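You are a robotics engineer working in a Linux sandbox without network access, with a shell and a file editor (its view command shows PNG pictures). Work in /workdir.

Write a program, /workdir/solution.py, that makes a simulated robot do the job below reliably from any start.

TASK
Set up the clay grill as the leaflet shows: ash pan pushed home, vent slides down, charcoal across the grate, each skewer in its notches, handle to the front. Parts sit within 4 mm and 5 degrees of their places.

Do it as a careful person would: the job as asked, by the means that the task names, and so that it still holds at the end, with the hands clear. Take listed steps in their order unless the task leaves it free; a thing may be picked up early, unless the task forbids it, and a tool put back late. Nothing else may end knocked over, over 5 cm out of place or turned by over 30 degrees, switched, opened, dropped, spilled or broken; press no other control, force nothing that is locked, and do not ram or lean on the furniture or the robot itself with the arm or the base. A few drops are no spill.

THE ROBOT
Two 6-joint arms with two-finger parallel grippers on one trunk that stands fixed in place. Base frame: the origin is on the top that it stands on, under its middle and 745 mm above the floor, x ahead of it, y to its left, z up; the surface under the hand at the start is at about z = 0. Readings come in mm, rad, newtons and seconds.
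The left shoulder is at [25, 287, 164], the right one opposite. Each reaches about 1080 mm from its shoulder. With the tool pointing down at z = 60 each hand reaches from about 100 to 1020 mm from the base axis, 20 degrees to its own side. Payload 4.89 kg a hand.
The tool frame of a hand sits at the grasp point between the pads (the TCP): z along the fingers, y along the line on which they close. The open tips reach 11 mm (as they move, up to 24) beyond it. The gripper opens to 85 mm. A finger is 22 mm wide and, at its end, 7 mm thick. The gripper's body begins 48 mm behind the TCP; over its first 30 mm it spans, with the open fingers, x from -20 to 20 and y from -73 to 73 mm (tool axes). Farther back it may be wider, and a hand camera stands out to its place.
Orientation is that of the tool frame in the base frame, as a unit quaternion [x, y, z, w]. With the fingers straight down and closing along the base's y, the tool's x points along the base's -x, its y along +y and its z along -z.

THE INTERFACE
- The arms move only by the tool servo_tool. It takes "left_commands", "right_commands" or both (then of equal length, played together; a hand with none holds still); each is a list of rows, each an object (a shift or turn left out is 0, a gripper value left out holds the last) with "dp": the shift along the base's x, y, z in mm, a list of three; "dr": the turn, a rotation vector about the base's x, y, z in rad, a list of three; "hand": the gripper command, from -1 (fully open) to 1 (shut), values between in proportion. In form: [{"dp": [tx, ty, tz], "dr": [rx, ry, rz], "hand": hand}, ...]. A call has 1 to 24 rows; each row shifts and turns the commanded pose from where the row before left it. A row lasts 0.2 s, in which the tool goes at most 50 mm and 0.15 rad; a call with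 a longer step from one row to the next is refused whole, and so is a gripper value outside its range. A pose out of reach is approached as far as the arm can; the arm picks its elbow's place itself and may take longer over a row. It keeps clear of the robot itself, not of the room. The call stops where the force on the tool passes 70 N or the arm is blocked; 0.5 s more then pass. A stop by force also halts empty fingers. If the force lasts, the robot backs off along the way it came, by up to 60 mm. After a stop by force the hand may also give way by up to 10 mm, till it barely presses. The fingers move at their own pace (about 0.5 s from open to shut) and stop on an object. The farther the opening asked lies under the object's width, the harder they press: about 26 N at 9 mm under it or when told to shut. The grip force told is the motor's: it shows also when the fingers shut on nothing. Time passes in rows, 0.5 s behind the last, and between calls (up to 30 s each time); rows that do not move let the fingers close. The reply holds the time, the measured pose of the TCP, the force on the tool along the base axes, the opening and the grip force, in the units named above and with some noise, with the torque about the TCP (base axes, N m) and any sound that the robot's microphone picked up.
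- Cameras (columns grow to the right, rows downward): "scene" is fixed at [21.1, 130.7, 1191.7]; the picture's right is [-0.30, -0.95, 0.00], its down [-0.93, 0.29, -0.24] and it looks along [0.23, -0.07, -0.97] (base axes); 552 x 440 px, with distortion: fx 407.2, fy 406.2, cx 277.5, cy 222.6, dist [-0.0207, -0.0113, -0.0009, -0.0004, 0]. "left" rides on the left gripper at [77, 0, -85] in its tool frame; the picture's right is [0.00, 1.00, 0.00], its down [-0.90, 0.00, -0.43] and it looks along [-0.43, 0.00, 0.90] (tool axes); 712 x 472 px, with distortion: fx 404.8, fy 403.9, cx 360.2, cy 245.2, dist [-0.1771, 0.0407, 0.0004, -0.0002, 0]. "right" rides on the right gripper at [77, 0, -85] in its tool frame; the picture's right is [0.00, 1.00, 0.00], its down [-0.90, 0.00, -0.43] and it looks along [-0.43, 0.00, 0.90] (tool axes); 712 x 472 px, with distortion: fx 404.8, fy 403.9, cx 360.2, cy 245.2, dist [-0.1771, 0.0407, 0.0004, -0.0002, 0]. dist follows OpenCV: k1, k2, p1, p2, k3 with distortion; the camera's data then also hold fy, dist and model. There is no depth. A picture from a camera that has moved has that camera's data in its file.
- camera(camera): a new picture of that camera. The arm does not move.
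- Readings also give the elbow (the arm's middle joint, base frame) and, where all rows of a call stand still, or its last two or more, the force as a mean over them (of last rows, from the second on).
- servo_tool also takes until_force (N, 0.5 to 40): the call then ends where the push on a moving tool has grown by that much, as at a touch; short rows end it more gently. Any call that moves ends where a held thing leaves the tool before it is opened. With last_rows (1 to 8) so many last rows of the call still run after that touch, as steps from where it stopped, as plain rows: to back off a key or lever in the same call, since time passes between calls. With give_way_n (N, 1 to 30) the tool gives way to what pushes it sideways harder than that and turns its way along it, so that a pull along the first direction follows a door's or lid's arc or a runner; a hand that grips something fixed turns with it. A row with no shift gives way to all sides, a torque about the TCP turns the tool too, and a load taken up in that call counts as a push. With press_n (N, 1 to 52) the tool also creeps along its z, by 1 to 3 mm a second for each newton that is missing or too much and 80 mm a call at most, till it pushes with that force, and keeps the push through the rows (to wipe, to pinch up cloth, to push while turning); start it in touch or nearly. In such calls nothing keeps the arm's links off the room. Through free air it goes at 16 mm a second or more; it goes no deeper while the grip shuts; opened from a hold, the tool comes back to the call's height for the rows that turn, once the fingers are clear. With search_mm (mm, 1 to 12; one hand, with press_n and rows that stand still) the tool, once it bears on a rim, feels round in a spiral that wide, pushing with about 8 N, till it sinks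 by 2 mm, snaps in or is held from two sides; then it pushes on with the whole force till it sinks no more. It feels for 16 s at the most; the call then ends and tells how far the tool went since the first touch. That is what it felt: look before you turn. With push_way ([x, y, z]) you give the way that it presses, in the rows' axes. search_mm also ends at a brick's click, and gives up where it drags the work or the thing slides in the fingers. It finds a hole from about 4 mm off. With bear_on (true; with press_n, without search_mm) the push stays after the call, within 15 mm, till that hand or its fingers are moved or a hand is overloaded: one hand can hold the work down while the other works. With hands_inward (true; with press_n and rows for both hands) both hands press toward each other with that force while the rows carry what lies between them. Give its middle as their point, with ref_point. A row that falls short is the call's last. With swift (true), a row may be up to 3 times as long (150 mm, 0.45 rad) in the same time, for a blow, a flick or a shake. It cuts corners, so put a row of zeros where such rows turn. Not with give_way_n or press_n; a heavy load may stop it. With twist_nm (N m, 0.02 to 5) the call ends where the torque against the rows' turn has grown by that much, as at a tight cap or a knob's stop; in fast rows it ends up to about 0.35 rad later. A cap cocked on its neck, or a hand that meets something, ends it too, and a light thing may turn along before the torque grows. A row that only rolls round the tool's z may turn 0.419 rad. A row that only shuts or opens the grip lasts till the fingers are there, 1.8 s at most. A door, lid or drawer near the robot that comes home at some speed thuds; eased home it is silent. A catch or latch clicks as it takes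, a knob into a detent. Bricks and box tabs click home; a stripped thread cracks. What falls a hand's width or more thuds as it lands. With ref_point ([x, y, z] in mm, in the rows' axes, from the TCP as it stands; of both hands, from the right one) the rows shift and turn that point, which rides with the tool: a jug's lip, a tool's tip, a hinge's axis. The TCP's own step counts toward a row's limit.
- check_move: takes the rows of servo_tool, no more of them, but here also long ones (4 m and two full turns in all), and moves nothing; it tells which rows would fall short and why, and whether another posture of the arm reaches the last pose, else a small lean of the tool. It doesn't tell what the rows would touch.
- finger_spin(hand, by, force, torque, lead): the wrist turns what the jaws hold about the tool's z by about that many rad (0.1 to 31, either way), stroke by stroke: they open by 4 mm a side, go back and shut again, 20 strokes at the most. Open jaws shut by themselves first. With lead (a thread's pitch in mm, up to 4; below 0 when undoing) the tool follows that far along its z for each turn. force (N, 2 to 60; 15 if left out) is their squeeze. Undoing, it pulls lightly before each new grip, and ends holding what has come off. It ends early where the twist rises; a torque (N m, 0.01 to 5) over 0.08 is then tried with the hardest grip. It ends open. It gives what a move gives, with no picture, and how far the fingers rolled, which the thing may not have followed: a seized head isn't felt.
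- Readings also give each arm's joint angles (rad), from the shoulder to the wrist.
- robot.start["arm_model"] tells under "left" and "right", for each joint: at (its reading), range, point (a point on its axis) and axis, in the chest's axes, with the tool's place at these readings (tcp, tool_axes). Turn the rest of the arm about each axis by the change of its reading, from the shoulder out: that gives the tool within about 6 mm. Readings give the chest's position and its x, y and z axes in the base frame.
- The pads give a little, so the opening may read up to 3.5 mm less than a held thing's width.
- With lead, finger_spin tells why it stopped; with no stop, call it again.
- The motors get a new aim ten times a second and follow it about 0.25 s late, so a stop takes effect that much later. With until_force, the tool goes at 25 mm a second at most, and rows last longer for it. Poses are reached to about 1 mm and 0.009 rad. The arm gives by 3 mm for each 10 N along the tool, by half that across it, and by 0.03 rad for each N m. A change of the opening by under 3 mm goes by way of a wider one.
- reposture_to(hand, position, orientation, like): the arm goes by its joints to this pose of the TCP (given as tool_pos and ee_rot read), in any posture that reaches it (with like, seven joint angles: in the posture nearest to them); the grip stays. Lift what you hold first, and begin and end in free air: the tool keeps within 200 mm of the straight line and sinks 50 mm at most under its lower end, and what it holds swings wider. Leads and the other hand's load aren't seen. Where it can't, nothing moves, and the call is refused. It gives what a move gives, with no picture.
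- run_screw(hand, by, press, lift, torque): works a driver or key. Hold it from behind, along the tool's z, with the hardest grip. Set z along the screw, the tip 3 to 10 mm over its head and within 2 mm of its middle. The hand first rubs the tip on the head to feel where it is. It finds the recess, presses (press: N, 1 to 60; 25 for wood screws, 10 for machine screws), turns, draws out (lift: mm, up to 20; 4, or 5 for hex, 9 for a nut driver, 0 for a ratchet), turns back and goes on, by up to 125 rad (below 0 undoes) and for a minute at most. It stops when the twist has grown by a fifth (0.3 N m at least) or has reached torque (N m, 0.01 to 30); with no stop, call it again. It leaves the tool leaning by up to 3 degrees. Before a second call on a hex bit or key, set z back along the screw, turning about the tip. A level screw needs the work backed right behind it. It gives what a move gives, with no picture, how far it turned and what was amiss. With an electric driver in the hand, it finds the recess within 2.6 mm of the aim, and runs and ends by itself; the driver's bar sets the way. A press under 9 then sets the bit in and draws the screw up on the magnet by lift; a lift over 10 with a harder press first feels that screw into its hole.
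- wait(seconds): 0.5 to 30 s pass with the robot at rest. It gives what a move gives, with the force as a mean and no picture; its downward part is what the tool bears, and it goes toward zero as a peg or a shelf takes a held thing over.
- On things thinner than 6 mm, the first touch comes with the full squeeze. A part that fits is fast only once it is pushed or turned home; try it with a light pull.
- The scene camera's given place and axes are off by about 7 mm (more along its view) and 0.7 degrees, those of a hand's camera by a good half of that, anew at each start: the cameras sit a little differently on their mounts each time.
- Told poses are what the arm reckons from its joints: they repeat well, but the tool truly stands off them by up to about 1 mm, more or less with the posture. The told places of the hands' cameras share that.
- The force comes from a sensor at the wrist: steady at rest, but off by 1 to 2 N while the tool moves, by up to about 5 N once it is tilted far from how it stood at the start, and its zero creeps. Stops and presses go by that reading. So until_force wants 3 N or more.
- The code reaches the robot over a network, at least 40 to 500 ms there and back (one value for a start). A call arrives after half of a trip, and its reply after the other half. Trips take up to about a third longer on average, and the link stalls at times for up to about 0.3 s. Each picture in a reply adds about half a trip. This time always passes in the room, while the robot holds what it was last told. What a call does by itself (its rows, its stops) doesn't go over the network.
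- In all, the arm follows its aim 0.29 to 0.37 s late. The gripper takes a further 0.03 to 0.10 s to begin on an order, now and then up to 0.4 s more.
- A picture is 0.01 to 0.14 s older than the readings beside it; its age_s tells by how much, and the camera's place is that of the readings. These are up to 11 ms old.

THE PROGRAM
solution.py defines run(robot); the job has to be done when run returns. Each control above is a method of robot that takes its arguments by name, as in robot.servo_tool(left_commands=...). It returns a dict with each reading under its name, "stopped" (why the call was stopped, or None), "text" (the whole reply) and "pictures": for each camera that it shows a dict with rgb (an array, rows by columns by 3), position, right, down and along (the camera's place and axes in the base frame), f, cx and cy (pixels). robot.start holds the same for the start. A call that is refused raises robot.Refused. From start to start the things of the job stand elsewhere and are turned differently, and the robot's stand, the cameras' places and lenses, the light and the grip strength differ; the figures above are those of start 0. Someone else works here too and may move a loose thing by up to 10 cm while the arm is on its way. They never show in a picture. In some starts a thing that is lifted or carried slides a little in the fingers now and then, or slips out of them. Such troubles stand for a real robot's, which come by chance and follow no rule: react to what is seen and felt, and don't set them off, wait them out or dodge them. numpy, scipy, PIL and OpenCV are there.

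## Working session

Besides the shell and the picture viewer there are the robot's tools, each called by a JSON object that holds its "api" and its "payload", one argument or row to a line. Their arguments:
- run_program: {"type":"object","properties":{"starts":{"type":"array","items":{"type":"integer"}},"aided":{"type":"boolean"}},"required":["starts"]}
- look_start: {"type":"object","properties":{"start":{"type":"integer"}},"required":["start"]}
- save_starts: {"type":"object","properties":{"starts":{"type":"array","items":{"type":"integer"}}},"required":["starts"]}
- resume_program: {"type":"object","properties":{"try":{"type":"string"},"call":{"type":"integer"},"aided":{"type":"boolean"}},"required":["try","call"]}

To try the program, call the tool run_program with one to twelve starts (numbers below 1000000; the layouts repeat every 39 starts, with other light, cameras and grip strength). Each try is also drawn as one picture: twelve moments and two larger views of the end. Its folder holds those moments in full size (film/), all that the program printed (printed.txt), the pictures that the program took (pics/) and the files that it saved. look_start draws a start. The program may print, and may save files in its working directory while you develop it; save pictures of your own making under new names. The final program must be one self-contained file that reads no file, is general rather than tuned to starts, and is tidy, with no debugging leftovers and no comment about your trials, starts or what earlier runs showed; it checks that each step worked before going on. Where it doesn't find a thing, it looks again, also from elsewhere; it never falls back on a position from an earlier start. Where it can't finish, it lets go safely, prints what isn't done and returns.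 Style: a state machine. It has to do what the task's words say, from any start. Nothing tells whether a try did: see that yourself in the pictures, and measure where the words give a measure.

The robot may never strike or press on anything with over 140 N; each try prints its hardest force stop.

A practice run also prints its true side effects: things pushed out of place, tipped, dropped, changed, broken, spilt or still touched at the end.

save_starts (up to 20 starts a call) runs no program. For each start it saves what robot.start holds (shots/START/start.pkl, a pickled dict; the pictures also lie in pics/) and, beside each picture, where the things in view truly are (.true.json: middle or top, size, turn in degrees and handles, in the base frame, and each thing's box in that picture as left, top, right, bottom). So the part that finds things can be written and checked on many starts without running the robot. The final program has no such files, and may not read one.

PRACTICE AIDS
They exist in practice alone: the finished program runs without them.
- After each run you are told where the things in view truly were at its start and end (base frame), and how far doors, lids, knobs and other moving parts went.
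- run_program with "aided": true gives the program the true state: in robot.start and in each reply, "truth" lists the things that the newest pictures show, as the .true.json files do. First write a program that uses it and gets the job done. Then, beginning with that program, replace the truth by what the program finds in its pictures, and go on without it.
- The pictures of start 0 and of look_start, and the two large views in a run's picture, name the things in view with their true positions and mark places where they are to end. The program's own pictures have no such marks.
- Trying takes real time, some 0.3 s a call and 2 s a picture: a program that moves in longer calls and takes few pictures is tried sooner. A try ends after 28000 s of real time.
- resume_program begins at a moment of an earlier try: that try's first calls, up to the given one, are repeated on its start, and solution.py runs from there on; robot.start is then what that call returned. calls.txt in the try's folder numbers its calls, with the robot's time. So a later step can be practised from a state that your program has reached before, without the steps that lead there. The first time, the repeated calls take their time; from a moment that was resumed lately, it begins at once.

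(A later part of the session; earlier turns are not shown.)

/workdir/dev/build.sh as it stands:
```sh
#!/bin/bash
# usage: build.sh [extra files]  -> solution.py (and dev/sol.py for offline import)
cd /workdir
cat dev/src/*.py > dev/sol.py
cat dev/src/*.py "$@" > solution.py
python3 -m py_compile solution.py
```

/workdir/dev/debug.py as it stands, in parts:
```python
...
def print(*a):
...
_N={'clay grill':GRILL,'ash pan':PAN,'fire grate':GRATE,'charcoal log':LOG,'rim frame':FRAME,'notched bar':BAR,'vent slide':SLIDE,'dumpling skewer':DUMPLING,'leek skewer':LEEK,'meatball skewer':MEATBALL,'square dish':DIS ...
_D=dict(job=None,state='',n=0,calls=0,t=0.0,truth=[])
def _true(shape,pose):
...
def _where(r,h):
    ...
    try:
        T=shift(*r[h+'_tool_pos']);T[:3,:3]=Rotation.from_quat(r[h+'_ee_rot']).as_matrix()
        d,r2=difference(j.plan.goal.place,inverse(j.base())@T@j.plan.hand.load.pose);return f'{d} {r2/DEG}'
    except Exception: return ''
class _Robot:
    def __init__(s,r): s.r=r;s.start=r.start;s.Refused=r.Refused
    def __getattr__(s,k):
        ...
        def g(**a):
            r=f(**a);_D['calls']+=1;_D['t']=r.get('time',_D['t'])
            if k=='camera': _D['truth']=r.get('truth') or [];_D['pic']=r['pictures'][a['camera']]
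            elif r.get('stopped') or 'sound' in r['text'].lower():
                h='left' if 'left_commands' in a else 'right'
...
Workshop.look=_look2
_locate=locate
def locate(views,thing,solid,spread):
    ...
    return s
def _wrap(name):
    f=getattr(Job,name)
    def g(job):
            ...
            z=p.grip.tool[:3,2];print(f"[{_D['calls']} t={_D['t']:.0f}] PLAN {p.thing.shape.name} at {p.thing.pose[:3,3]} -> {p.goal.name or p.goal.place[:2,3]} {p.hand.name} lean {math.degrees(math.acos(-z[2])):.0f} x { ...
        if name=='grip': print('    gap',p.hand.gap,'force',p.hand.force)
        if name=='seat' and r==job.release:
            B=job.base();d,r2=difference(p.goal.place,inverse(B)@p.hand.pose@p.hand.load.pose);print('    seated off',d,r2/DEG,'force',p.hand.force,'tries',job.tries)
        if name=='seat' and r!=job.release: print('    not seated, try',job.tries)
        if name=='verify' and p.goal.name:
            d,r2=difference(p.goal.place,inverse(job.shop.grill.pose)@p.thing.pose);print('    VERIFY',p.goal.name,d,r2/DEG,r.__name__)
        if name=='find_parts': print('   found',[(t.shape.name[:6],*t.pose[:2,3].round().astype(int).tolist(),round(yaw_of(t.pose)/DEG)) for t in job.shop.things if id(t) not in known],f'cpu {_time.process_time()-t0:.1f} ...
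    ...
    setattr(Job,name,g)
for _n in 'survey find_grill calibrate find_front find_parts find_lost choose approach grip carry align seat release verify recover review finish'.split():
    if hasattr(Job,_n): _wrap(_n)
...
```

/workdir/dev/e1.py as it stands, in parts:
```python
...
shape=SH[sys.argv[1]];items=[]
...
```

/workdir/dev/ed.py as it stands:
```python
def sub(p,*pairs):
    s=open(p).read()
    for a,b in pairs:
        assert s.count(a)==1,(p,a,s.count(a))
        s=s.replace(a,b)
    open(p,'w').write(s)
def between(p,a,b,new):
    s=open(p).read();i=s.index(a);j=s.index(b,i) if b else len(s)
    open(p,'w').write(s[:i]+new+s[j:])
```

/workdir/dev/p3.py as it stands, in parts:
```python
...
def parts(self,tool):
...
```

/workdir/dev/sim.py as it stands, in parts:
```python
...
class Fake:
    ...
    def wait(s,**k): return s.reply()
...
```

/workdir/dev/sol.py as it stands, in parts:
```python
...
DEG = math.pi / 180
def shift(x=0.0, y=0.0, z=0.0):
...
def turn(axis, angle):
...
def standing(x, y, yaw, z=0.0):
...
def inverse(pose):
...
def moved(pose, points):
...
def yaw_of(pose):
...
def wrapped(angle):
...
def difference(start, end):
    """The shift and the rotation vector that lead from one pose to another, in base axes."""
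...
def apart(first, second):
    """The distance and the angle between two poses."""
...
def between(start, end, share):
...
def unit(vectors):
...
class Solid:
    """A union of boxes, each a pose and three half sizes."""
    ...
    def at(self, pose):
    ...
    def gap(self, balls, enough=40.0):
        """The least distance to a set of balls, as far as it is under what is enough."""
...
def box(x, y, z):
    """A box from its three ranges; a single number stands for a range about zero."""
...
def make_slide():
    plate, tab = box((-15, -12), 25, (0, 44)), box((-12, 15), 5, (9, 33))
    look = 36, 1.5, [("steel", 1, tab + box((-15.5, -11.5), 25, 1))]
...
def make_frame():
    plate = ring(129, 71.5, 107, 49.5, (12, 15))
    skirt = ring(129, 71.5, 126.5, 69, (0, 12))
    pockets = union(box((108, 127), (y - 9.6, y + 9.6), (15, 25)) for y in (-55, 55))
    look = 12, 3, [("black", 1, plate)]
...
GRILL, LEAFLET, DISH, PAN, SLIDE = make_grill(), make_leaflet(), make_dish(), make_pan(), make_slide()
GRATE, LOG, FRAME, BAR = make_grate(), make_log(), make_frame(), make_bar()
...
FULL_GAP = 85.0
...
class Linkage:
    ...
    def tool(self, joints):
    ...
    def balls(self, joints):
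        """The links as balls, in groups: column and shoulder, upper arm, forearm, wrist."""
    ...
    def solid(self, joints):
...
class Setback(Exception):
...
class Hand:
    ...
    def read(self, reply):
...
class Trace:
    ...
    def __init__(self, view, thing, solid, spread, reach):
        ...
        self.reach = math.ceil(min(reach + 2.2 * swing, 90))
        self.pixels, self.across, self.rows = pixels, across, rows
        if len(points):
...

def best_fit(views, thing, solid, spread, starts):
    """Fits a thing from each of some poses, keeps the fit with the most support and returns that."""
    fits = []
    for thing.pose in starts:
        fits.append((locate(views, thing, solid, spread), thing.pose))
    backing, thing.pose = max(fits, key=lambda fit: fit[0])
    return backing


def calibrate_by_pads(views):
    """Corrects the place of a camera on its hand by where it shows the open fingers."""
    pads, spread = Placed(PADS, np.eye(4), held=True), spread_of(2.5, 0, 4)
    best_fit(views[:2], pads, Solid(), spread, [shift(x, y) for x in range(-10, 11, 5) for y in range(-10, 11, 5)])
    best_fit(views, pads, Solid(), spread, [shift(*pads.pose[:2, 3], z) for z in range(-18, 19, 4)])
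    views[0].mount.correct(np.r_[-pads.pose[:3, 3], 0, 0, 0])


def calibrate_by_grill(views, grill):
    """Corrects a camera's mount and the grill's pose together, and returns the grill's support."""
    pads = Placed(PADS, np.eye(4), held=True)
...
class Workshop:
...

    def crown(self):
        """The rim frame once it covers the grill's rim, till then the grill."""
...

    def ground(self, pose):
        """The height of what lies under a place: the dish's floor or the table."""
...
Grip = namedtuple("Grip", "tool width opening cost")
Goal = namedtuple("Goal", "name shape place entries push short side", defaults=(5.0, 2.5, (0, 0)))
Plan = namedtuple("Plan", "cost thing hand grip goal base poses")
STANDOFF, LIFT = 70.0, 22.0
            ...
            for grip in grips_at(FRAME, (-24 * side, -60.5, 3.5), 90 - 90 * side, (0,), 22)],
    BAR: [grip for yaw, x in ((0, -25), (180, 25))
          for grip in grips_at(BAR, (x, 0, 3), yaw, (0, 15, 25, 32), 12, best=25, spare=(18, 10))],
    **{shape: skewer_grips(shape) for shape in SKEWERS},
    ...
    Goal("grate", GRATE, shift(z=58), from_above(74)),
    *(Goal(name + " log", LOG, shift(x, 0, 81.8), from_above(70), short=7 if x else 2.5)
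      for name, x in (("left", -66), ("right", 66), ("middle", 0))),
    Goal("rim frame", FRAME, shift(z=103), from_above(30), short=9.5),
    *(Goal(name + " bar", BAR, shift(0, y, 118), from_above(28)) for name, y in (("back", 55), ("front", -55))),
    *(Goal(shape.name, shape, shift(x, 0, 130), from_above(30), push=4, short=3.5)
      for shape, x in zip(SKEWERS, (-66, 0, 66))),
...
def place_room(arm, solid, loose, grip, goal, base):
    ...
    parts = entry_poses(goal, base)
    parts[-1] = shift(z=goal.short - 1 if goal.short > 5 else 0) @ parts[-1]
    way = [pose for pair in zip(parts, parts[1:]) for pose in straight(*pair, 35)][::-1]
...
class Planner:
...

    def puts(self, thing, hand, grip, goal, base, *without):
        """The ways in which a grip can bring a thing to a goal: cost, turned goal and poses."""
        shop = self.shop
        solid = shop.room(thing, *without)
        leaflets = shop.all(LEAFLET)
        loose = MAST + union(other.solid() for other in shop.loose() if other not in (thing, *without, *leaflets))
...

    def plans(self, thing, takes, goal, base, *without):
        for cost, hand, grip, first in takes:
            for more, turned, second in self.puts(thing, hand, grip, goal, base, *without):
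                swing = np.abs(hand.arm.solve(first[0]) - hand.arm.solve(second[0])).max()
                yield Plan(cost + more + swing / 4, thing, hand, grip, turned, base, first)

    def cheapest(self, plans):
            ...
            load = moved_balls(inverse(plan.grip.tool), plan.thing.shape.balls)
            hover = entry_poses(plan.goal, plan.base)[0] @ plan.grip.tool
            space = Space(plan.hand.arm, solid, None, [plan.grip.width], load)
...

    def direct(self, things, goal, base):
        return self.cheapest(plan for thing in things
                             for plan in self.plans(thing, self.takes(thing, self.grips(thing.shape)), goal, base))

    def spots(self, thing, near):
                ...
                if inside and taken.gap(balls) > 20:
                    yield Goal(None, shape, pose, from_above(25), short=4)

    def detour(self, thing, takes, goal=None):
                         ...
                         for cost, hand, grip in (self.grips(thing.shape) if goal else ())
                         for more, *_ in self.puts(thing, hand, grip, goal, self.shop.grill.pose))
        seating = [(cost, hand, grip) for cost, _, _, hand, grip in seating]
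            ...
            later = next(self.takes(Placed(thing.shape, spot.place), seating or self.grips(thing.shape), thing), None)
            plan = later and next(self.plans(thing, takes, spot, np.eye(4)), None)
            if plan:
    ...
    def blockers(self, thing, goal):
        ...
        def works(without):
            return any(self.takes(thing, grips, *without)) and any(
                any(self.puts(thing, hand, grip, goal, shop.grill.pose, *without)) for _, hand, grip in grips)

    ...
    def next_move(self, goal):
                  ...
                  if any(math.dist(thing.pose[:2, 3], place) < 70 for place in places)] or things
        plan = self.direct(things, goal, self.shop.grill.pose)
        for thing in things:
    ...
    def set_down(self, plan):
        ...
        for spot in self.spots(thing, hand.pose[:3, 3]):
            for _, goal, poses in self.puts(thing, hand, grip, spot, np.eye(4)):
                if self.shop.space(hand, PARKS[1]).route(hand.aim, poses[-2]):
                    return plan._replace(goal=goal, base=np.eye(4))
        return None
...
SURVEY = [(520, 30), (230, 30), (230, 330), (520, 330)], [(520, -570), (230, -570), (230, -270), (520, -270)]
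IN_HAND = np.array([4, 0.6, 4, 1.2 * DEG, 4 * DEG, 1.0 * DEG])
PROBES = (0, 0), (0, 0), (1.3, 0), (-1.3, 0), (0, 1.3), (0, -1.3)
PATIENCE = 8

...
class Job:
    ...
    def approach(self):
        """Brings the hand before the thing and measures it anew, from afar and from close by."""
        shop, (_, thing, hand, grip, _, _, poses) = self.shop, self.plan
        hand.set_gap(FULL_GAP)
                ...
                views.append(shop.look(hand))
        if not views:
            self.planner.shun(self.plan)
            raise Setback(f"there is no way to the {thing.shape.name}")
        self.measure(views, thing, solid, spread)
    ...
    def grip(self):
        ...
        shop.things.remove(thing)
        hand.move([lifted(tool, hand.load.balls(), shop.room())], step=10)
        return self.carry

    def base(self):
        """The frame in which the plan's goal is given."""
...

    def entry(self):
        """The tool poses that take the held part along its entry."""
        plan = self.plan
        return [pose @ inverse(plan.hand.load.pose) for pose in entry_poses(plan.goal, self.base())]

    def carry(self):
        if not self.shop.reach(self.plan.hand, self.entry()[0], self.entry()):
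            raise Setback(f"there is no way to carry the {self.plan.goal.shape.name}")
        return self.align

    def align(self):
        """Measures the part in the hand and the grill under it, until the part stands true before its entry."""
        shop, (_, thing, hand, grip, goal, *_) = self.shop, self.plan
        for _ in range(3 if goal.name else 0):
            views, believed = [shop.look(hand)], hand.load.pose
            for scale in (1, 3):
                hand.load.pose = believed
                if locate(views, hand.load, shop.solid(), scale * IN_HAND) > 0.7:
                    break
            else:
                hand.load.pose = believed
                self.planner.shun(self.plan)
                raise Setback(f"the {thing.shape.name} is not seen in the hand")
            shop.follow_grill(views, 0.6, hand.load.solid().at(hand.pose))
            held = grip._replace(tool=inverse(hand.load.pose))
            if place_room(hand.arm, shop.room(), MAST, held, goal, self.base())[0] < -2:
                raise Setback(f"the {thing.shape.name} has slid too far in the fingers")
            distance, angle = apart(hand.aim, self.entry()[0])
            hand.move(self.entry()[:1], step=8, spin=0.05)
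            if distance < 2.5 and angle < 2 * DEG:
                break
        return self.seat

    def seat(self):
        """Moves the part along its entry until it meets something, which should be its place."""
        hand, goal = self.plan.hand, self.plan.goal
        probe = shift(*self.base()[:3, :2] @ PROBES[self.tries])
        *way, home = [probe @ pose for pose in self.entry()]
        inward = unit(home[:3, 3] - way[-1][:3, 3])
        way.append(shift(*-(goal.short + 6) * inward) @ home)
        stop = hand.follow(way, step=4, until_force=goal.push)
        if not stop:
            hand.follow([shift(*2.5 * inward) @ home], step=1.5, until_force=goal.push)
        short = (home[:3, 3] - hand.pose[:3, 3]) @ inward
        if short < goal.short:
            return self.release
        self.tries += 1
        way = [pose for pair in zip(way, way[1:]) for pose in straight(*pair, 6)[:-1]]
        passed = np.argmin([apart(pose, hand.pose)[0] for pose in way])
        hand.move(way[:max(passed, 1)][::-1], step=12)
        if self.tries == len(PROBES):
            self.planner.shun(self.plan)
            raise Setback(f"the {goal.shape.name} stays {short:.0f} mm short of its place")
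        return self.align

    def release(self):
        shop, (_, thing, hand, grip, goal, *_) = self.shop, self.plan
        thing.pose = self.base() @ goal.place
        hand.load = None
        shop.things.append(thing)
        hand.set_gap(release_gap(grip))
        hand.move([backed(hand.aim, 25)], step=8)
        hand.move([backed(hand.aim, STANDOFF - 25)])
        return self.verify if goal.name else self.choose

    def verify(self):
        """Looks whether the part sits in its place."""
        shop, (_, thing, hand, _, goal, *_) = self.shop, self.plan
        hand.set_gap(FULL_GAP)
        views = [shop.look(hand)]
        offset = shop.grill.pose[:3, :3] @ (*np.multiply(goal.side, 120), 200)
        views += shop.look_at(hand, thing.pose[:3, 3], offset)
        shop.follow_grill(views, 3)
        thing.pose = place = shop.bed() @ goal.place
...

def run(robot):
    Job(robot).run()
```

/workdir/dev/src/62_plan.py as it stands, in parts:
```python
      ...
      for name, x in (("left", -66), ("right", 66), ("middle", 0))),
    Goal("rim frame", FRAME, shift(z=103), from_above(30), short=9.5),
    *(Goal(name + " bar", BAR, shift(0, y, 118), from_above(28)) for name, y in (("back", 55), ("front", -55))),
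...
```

View /workdir/dev/a.png

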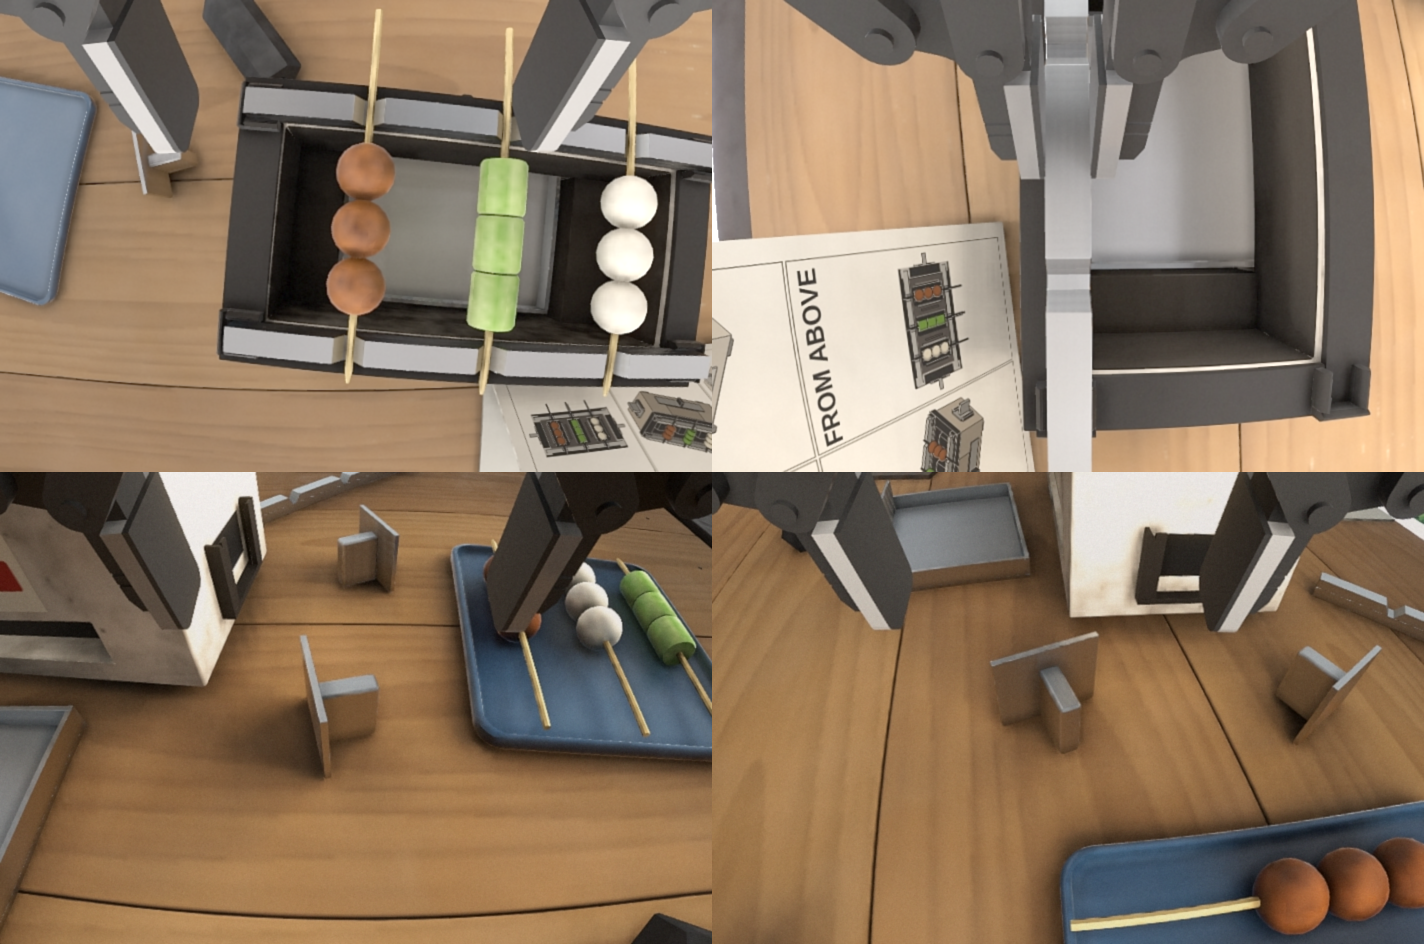

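```bash
cd /workdir/dev; cat > /tmp/p.py <<'E'
import sys,re;sys.path.insert(0,'/workdir/dev')
from ed import *
S='/workdir/dev/src/20_shapes.py'
sub(S,('107, 49.5, (12, 15))','107, 49.5, (12, 16))'),('y + 9.6), (15, 25))','y + 9.6), (16, 25))'),('box((-12, 15), 5, (9, 33))','box((-12, 15), 5, (0, 33))'))
V='/workdir/dev/src/50_vision.py'
sub(V,('self.pixels, self.across, self.rows = pixels, across, rows','self.pixels, self.across = pixels, across'),
('''def best_fit(views, thing, solid, spread, starts):
    """Fits a thing from each of some poses, keeps the fit with the most support and returns that."""
    fits = []
    for thing.pose in starts:
        fits.append((locate(views, thing, solid, spread), thing.pose))
    backing, thing.pose = max(fits, key=lambda fit: fit[0])
    return backing
''','''def best_fit(views, thing, solid, spread, starts):
    """Fits a thing from each of some poses, keeps the fit with the most support and returns that."""
    fits = []
    for thing.pose in starts:
        fits.append((locate(views, thing, solid, spread), thing.pose))
    backing, thing.pose = max(fits, key=lambda fit: fit[0])
    return backing


def refit(views, thing, solid, spread, starts):
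    """Fits a thing where it is believed to be, unless it fits clearly better from another start."""
    backing = locate(views, thing, solid, spread)
    if backing < 0.92:
        rival = Placed(thing.shape, thing.pose, thing.held)
        better = best_fit(views, rival, solid, 2.5 * spread, starts)
        if better > backing + 0.07:
            backing, thing.pose = better, rival.pose
    return backing
'''))
W='/workdir/dev/src/60_workshop.py'
between(W,'    def crown(self)','    def ground','''    def base(self, goal):
        """The frame in which a goal is given: the table's, the grill's, or that of the part which bears it."""
        if not goal.name:
            return np.eye(4)
        pose, yaw = self.seated.get(goal.on, self.grill).pose, yaw_of(self.grill.pose)
        return standing(*pose[:2, 3], yaw + wrapped(2 * (yaw_of(pose) - yaw)) / 2)

    def follow_grill(self, views, spread, cover=Solid()):
        """Fits the grill anew by its rim or the frame on it, and with it all that is seated in it."""
        crown = self.seated.get("rim frame", self.grill)
        copy = Placed(crown.shape, crown.pose)
        if locate(views, copy, self.solid(crown) + cover, spread_of(spread, spread / 2)) > 0.7:
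            change = copy.pose @ inverse(crown.pose)
            for thing in (self.grill, *self.seated.values()):
                thing.pose = change @ thing.pose

''')
P='/workdir/dev/src/62_plan.py'
sub(P,('"name shape place entries push short side", defaults=(5.0, 2.5, (0, 0)))','"name shape place entries push short side on", defaults=(5.0, 3.5, (0, 0), None))'),
('"cost thing hand grip goal base poses"','"cost thing hand grip goal poses"'),
('short=7 if x else 2.5)','short=7 if x else 4)'),
('''    *(Goal(name + " bar", BAR, shift(0, y, 118), from_above(28)) for name, y in (("back", 55), ("front", -55))),''',
'''    *(Goal(name + " bar", BAR, shift(0, y, 119), from_above(28), short=4.5, on="rim frame")
      for name, y in (("back", 55), ("front", -55))),'''),
('push=4, short=3.5)','push=3.5, short=5)'),
('from_above(25), short=4)','from_above(25), short=10)'),
('''grips_at(BAR, (x, 0, 3), yaw, (0, 15, 25, 32), 12, best=25, spare=(18, 10))],''','''grips_at(BAR, (x, 0, 2.5), yaw, (0, 12, 24), 12, best=5, spare=(18, 10))],'''),
('for yaw, x in ((0, -25), (180, 25))','for yaw, x in ((0, -22), (180, 22))'),
('''    def puts(self, thing, hand, grip, goal, base, *without):''','''    def puts(self, thing, hand, grip, goal, *without):'''),
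('''        solid = shop.room(thing, *without)
        leaflets''','''        solid, base = shop.room(thing, *without), shop.base(goal)
        leaflets'''),
('def plans(self, thing, takes, goal, base, *without):','def plans(self, thing, takes, goal):'),
('self.puts(thing, hand, grip, goal, base, *without):','self.puts(thing, hand, grip, goal):'),
('grip, turned, base, first)','grip, turned, first)'),
('entry_poses(plan.goal, plan.base)[0] @','entry_poses(plan.goal, self.shop.base(plan.goal))[0] @'),
('def direct(self, things, goal, base):','def direct(self, things, goal):'),
('self.grips(thing.shape)), goal, base))','self.grips(thing.shape)), goal))'),
('self.puts(thing, hand, grip, goal, self.shop.grill.pose))','self.puts(thing, hand, grip, goal))'),
('self.plans(thing, takes, spot, np.eye(4))','self.plans(thing, takes, spot)'),
('self.puts(thing, hand, grip, goal, shop.grill.pose, *without))','self.puts(thing, hand, grip, goal, *without))'),
('self.direct(things, goal, self.shop.grill.pose)','self.direct(things, goal)'),
('self.puts(thing, hand, grip, spot, np.eye(4)):','self.puts(thing, hand, grip, spot):'),
('plan._replace(goal=goal, base=np.eye(4))','plan._replace(goal=goal)'),
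('''    parts[-1] = shift(z=goal.short - 1 if goal.short > 5 else 0) @ parts[-1]''','''    parts[-1] = shift(z=goal.short - 1 if goal.name and goal.short > 5 else 0) @ parts[-1]'''))
J='/workdir/dev/src/70_job.py'
sub(J,('''IN_HAND = np.array([4, 0.6, 4, 1.2 * DEG, 4 * DEG, 1.0 * DEG])
''','''IN_HAND = np.array([1.5, 0.6, 1.5, 0.8 * DEG, 2 * DEG, 0.7 * DEG])
SLIPS = [turn(Y, tip * DEG) @ shift(z=sink) for tip in (0, -9, 9, -20, 20) for sink in (0, 7)]
JOLTS = [shift(x, y, z) for x, y in ((0, 0), (8, 0), (-8, 0), (0, 8), (0, -8)) for z in (0, 9)]
'''),
('(_, thing, hand, grip, _, _, poses)','(_, thing, hand, grip, _, poses)'),
('PATIENCE = 8','PATIENCE = 10'))
between(J,'    def base(self)','    def seat','''    def entry(self):
        """The tool poses that take the held part along its entry."""
        hand, goal = self.plan.hand, self.plan.goal
        return [pose @ inverse(hand.load.pose) for pose in entry_poses(goal, self.shop.base(goal))]

    def withdraw(self):
        """Takes the held part back along its entry, from where it has got to."""
        hand, entry = self.plan.hand, self.entry()
        way = [pose for pair in zip(entry, entry[1:]) for pose in straight(*pair, 6)[:-1]]
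        passed = np.argmin([apart(pose, hand.pose)[0] for pose in way])
        hand.move(way[:max(passed, 1)][::-1], step=12)

    def carry(self):
        if not self.shop.reach(self.plan.hand, self.entry()[0], self.entry()):
            raise Setback(f"there is no way to carry the {self.plan.goal.shape.name}")
        return self.align

    def align(self):
        """Measures the part in the hand and the grill under it, until the part stands true before its entry."""
        shop, (_, thing, hand, grip, goal, _) = self.shop, self.plan
        for _ in range(3):
            views, believed = [shop.look(hand)], hand.load.pose
            if refit(views, hand.load, shop.solid(), IN_HAND, [slip @ believed for slip in SLIPS]) < 0.65:
                hand.load.pose = believed
                if goal.name:
                    raise Setback(f"the {thing.shape.name} is not seen in the hand")
            if not goal.name:
                break
            shop.follow_grill(views, 0.6, hand.load.solid().at(hand.pose))
            held = grip._replace(tool=inverse(hand.load.pose))
            if place_room(hand.arm, shop.room(), MAST, held, goal, shop.base(goal))[0] < -3:
                raise Setback(f"the {thing.shape.name} has slid too far in the fingers")
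            distance, angle = apart(hand.aim, self.entry()[0])
            hand.move(self.entry()[:1], step=8, spin=0.05)
            if distance < 2.5 and angle < 2 * DEG:
                break
        return self.seat

''')
between(J,'    def seat',"def run(robot)",'''    def seat(self):
        """Moves the part along its entry until it meets something, which should be its place."""
        hand, goal = self.plan.hand, self.plan.goal
        probe = shift(*self.shop.base(goal)[:3, :2] @ PROBES[self.tries])
        *way, home = [probe @ pose for pose in self.entry()]
        inward = unit(home[:3, 3] - way[-1][:3, 3])
        near = shift(*-(goal.short + 6) * inward) @ home
        if not hand.follow([*way, near], step=4, until_force=goal.push):
            hand.follow([shift(*3.5 * inward) @ home], step=1.5, until_force=goal.push)
        if not holds(hand.gap, self.plan.grip):
            raise Setback(f"the {goal.shape.name} has left the fingers")
        short = (home[:3, 3] - hand.pose[:3, 3]) @ inward
        if short < goal.short or not goal.name:
            return self.release
        self.tries += 1
        self.withdraw()
        if self.tries == len(PROBES):
            raise Setback(f"the {goal.shape.name} stays {short:.0f} mm short of its place")
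        return self.align

    def release(self):
        """Lets go of the part and draws the hand back."""
        shop, (_, thing, hand, grip, goal, _) = self.shop, self.plan
        thing.pose = shop.base(goal) @ goal.place
        hand.load = None
        shop.things.append(thing)
        hand.set_gap(release_gap(grip))
        hand.move([backed(hand.aim, 25)], step=8)
        hand.move([backed(hand.aim, STANDOFF - 25)])
        hand.set_gap(FULL_GAP)
        return self.verify if goal.name else self.choose

    def verify(self):
        """Looks from two sides whether the part sits in its place; else it counts as loose again."""
        shop, (_, thing, hand, _, goal, _) = self.shop, self.plan
        views = [shop.look(hand)]
        views += shop.look_at(hand, thing.pose[:3, 3], shop.grill.pose[:3, :3] @ (*np.multiply(goal.side, 120), 200))
        shop.follow_grill(views, 3)
        self.judge(views, thing, goal)
        shop.seated[goal.name] = thing
        return self.choose

    def judge(self, views, thing, goal):
        """Measures a part that should be at a goal, and raises a setback where it is not."""
        shop = self.shop
        thing.pose = place = shop.base(goal) @ goal.place
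        starts = [jolt @ place for jolt in JOLTS]
        if refit(views, thing, shop.solid(thing), spread_of(1.2, 1, 1, 0.7), starts) < 0.6:
            self.lose(thing)
            raise Setback(f"the {goal.name} is not seen in its place")
        step, spin = difference(place, thing.pose)
        if math.hypot(*step[:2]) > 3 or abs(step[2]) > 3.5 or np.linalg.norm(spin) > 4 * DEG:
            raise Setback(f"the {goal.name} lies {np.linalg.norm(step):.0f} mm and "
                          f"{np.linalg.norm(spin) / DEG:.0f} degrees off its place")

    def recover(self):
        """After a setback: sets down what a hand still holds, or frees the hand and looks again."""
        shop = self.shop
        reply = self.robot.wait(seconds=0.5)
        for hand in shop.hands:
            hand.read(reply)
            hand.aim = hand.pose
        if not shop.grill:
            return self.survey
        if self.plan:
            self.planner.shun(self.plan)
            hand, grip = self.plan.hand, self.plan.grip
            if hand.load and holds(hand.gap, grip):
                plan, self.tries = self.planner.set_down(self.plan), 0
                self.plan = plan or self.plan
                return self.carry if plan else self.let_go
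            if hand.load:
                self.leads.append((hand.pose @ hand.load.pose)[:3, 3])
                hand.load = None
            if hand.gap < release_gap(grip):
                hand.set_gap(release_gap(grip))
            if hand.pose[2, 3] < 180:
                hand.follow([backed(hand.aim)], step=15)
            hand.set_gap(FULL_GAP)
        self.plan = None
        return self.find_parts

    def let_go(self):
        """Lowers what a hand holds until it rests on something, and opens the fingers."""
        hand = self.plan.hand
        if hand.load:
            lowest = moved(hand.pose @ hand.load.pose, hand.load.shape.balls[:, :3])[:, 2].min()
            hand.follow([shift(z=-lowest - 3) @ hand.aim], step=4, until_force=4)
            hand.set_gap(release_gap(self.plan.grip))
            self.leads.append((hand.pose @ hand.load.pose)[:3, 3])
            hand.load = None
        return self.recover

    def finish(self):
        """Lets go of what is held and takes both hands out of the way."""
        shop = self.shop
        if any(hand.load for hand in shop.hands):
            self.let_go()
            self.recover()
        for hand in shop.hands:
            any(shop.park(hand, joints) for joints in shop.parks(hand))
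        return None


''')
sub(J,('''        if not views:
            self.planner.shun(self.plan)
''','''        if not views:
'''),
('''        hand.move([lifted(tool, hand.load.balls(), shop.room())], step=10)
''','''        if thing.shape is PAN and shop.grill.solid().gap(thing.balls()) < 0:
            self.withdraw()
        else:
            hand.move([lifted(tool, hand.load.balls(), shop.room())], step=10)
'''))
D='/workdir/dev/debug.py'
sub(D,("B=job.base();","B=job.shop.base(p.goal);"),("inverse(j.base())","inverse(j.shop.base(j.plan.goal))"),
("inverse(job.shop.grill.pose)@p.thing.pose);print('    VERIFY',p.goal.name,d,r2/DEG,r.__name__)","inverse(job.shop.grill.pose)@p.thing.pose);print('    VERIFY',p.goal.name,d,r2/DEG)"),
("_D['pic']=r['pictures'][a['camera']]\n","_D['pic']=r['pictures'][a['camera']];_watch()\n"),
("class _Robot:","""_seen=[]
def _watch():
    j=_D['job'];first=not _seen
    for t in _D['truth']:
        if t['name'] in _N and not any(n==t['name'] and np.linalg.norm(np.subtract(c,t['centre']))<3.5 for n,c in _seen):
            _seen.append((t['name'],t['centre']))
            if sum(n==t['name'] for n,c in _seen)>{'charcoal log':3,'vent slide':2,'notched bar':2}.get(t['name'],1) and not(j.plan and j.plan.thing.shape is _N[t['name']] and _D['state'] in('align','verify')):
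                print('   MOVED',_D['state'],t['name'],t['centre'],t['yaw'],'tilt',t['tilt'])
class _Robot:"""),
("        if name=='grip': print('    gap',p.hand.gap,'force',p.hand.force)\n","        if name=='grip': print('    gap',p.hand.gap)\n"))
between(D,'_locate=locate','def _wrap','''_depth=[0]
def _logged(f):
    def g(views,thing,solid,spread,*a):
        before=thing.pose.copy();_depth[0]+=1;s=f(views,thing,solid,spread,*a);_depth[0]-=1
        if not _depth[0] and _D['state'] not in('find_parts','find_lost') and thing.shape is not PADS:
            d,r=difference(before,thing.pose);P=views[-1].tool@thing.pose if thing.held else thing.pose
            print(f"    fit v{[v.n for v in views]} {thing.shape.name}{' held' if thing.held else ''} s={s:.2f} last={np.array(support(views[-1:],thing,solid)).round(2).tolist()} d={d} r={r/DEG}",_true(thing.shape,P))
        return s
    return g
locate=_logged(locate);refit=_logged(refit)
''')
sub(D,('release verify recover review finish','release verify recover let_go review finish'))
E
python3 /tmp/p.py; grep -n "\.rows" vlib.py e1.py; grep -n "base" sim.py top.py; cd ..; dev/build.sh dev/debug.py; cd dev; OMP_NUM_THREADS=1 python3 -c "
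from sol import *
print({s.name:len(g) for s,g in GRIPS.items()})"; cat sim.py
```

```text
vlib.py:48:                for row,s,mi,ki,w in zip(tr.rows,S,m,k,tr.weights):
sim.py:44:        if r==j.approach: out.append(p.goal.name.split()[-1][:3]+':'+desc(p) if p.goal.name else f'[{p.thing.shape.name.split()[-1]} {desc(p)} ->{(p.base@p.goal.place)[:2,3].round()}]')
{'ash pan': 30, 'vent slide': 56, 'grate': 22, 'log': 64, 'rim frame': 8, 'notched bar': 24, 'dumpling skewer': 103, 'leek skewer': 104, 'meatball skewer': 103}
"""planning-level simulation: python3 sim.py [-v] N.."""
import sol
from p1 import *
class Fake:
    class Refused(Exception): pass
    def __init__(s,start):
        s.start=start;s.K={h:Linkage(start,h) for h in('left','right')};s.rows=0
        s.P={h:Hand(s,h).pose for h in s.K};s.gap={h:85.0 for h in s.K};s.J={h:joint_angles(start,h) for h in s.K}
    def reply(s,stop=None):
        r={'stopped':stop,'text':''}
        for h in s.K:
            r[h+'_tool_pos']=s.P[h][:3,3];r[h+'_ee_rot']=Rotation.from_matrix(s.P[h][:3,:3]).as_quat();r[h+'_finger_gap']=s.gap[h]
            r[h+'_joint angles']=np.insert(s.J[h],2,0);r[h+'_wrist_force']=[0,0,0]
        return r
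    def wait(s,**k): return s.reply()
    def check_move(s,**k): return s.reply()
    def servo_tool(s,left_commands=None,right_commands=None,**k):
        h='left' if left_commands else 'right'
        for row in left_commands or right_commands:
            s.rows+=1
            if 'hand' in row:
                g=42.5*(1-row['hand']);s.gap[h]=g if g>0.5 else s.job.plan.grip.width
            if 'dp' in row:
                P=turn(row['dr'],1)@s.P[h];P[:3,3]=s.P[h][:3,3]+row['dp'];J=s.K[h].solve(P)
                if J is None or np.abs(J-s.J[h]).max()>0.9: return s.reply('fell short (sim)')
                s.P[h]=P;s.J[h]=J
        return s.reply()
def desc(p):
    z=p.grip.tool[:3,2]
    return f'{p.hand.name[0]}{round(math.degrees(math.acos(-z[2])))}/{p.cost:.0f}'
def simulate(n,out,edit=None):
    shop0=shop_for(n);r=Fake(shop0.robot.start);job=Job(r);r.job=job;shop=job.shop
    shop.things=shop0.things;shop.fence();g=shop.all(GRILL)[0]
    if abs(wrapped(yaw_of(g.pose)+math.pi/2))>1.5 and not hasattr(Job,'turn_grill'): g.pose=g.pose@turn(Z,math.pi)
    if edit: edit(shop)
    sol.locate=lambda *a:1.0;sol.support=lambda *a:(1.0,100);sol.calibrate_by_grill=lambda *a:1.0
    Workshop.look=lambda s,h:type('V',(),dict(mount=h.mount))()
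    sol.print=lambda *a:out.append('<'+' '.join(map(str,a))+'>')
    job.views=shop.survey(SURVEY);job.calibrate();shop.grill=g
    for s in set(job.missing()): PARTS[s]-=job.missing()[s]
    if not hasattr(Job,'_choose'): Job._choose=Job.choose
    def choose(j):
        r=Job._choose(j);p=j.plan
        if r==j.approach: out.append(p.goal.name.split()[-1][:3]+':'+desc(p) if p.goal.name else f'[{p.thing.shape.name.split()[-1]} {desc(p)} ->{(p.base@p.goal.place)[:2,3].round()}]')
        return r
    Job.choose=choose
    job.survey=job.choose
    job.run();return job
if __name__=='__main__':
  P0=PARTS.copy()
  for n in map(int,sys.argv[1:]):
    out=[];t0=time.time();PARTS.clear();PARTS.update(P0);job=simulate(n,out)
    print(n,round(time.time()-t0),job.robot.rows,' '.join(out).replace('<The grill is set up.>','OK'),flush=True)
```

```bash
cd /workdir/dev; sed -i 's/from_above(30), short=9.5)/from_above(30), short=10.3)/' src/62_plan.py; sed -i 's/(p.base@p.goal.place)/p.goal.place/; s/sol.locate=lambda \*a:1.0;/sol.locate=sol.refit=lambda *a:1.0;/' sim.py; cd ..; dev/build.sh dev/debug.py; cd dev; export OMP_NUM_THREADS=1 OPENBLAS_NUM_THREADS=1; (python3 sim.py $(seq 0 2 38) > sim0.txt 2>&1 &) ; (python3 sim.py $(seq 1 2 38) > sim1.txt 2>&1 &) ; sleep 330; cat sim0.txt sim1.txt | sed 's/[a-z]*:[lr][0-9]*\/[0-9]* //g' | cut -c1-250 | sort -n
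```

```text
0 16 2371 [skewer r20/13 ->[ 520. -489.]] OK
1 14 1871 OK
2 7 1286 <There is no way to bring the middle log to its place.> <Not done: middle log, rim frame, back bar, front bar, dumpling skewer, leek skewer, meatball skewer>
3 8 1325 <There is no way to bring the middle log to its place.> <Not done: middle log, rim frame, back bar, front bar, dumpling skewer, leek skewer, meatball skewer>
4 15 2018 OK
5 16 2126 [slide l0/11 ->[ 560. -193.]] OK
6 5 1154 <There is no way to bring the right log to its place.> <Not done: right log, middle log, rim frame, back bar, front bar, dumpling skewer, leek skewer, meatball skewer>
7 17 1989 OK
8 10 1289 [slide l0/11 ->[ 520. -149.]] <There is no way to bring the middle log to its place.> <Not done: middle log, rim frame, back bar, front bar, dumpling skewer, leek skewer, meatball skewer>
9 16 2317 [log l30/14 ->[ 280. -280.]] OK
10 16 1971 OK
11 17 2006 OK
12 19 2159 [pan l0/12 ->[280.  29.]] OK
13 16 1919 OK
14 10 1841 OK
15 16 1896 OK
16 15 2148 OK
17 13 1872 OK
18 13 1973 OK
19 9 1313 [log l30/9 ->[ 240. -280.]] <There is no way to bring the middle log to its place.> <Not done: middle log, rim frame, back bar, front bar, dumpling skewer, leek skewer, meatball skewer>
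20 15 2296 [log r45/16 ->[ 240. -183.]] OK
21 8 1094 <There is no way to bring the right log to its place.> <Not done: right log, middle log, rim frame, back bar, front bar, dumpling skewer, leek skewer, meatball skewer>
22 15 2070 OK
23 20 2278 [log r0/4 ->[600. -45.]] OK
24 14 2032 OK
25 14 1915 OK
26 21 2380 [log l30/14 ->[ 280. -306.]] OK
27 16 2134 OK
28 20 1915 [skewer r20/13 ->[ 440. -427.]] OK
29 14 2045 [log l30/12 ->[ 280. -415.]] [log r30/14 ->[ 240. -615.]] OK
30 15 2077 OK
31 20 2179 [slide l0/11 ->[ 440. -186.]] OK
32 16 2272 OK
33 19 1868 OK
34 16 2034 [pan l0/12 ->[ 280. -241.]] [log r30/15 ->[ 280. -361.]] OK
35 11 1626 <There is no way to bring the front bar to its place.> <Not done: front bar, dumpling skewer, leek skewer, meatball skewer>
36 18 2152 OK
37 14 1369 [log l0/5 ->[600.  27.]] <There is no way to bring the middle log to its place.> <Not done: middle log, rim frame, back bar, front bar, dumpling skewer, leek skewer, meatball skewer>
38 15 1903 [slide r25/8 ->[ 280. -414.]] OK
```

```bash
cd /workdir/dev; OMP_NUM_THREADS=1 python3 top.py 35 2>&1 | tail -5 | cut -c1-300
```

```text
35 front bar [ 564. -114.] -91 left pick 0 0.9 alone 24 place 24 2.5 takes 0
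35 front bar [ 564. -114.] -91 right pick 0 0.9 alone 24 place 24 2.5 takes 0
```

View /workdir/dev/a.png

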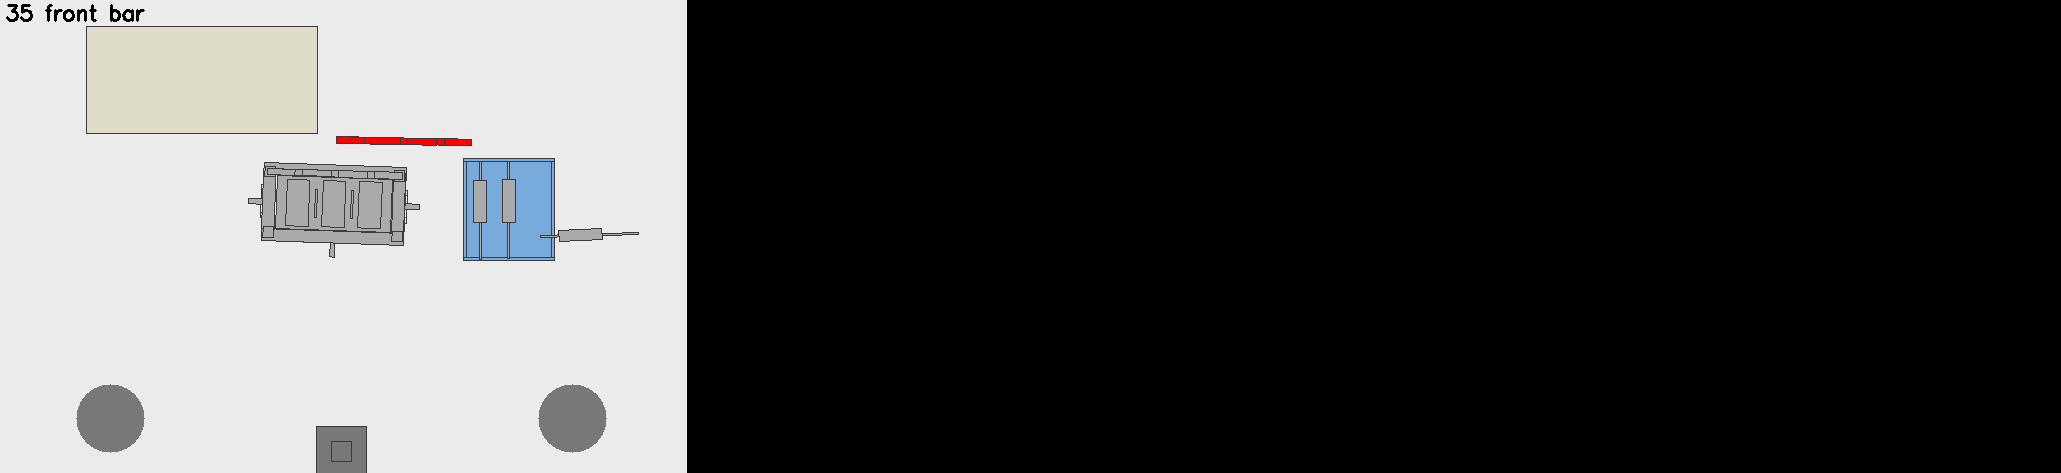

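```bash
cd /workdir/dev; python3 - <<'E'
from ed import *
between('src/62_plan.py','    BAR: [grip','    **{shape','''    BAR: [grip for x, cost in ((-22, 0), (22, 1), (-44, 3), (44, 4))
          for grip in grips_at(BAR, (x, 0, 2.5), 0, (-20, 0, 12, 24, 34), 12, 5, cost, spare=(18, 10))],
''')
E
cd ..; dev/build.sh dev/debug.py; cd dev; OMP_NUM_THREADS=1 python3 sim.py 35 | cut -c1-300
```

```text
35 17 2220 pan:l18/5 sli:l0/11 sli:l25/4 gra:r10/3 log:l0/4 log:l0/4 log:r20/10 fra:l0/6 bar:r12/8 bar:l0/9 ske:l20/5 ske:r20/6 ske:l20/5 OK
```

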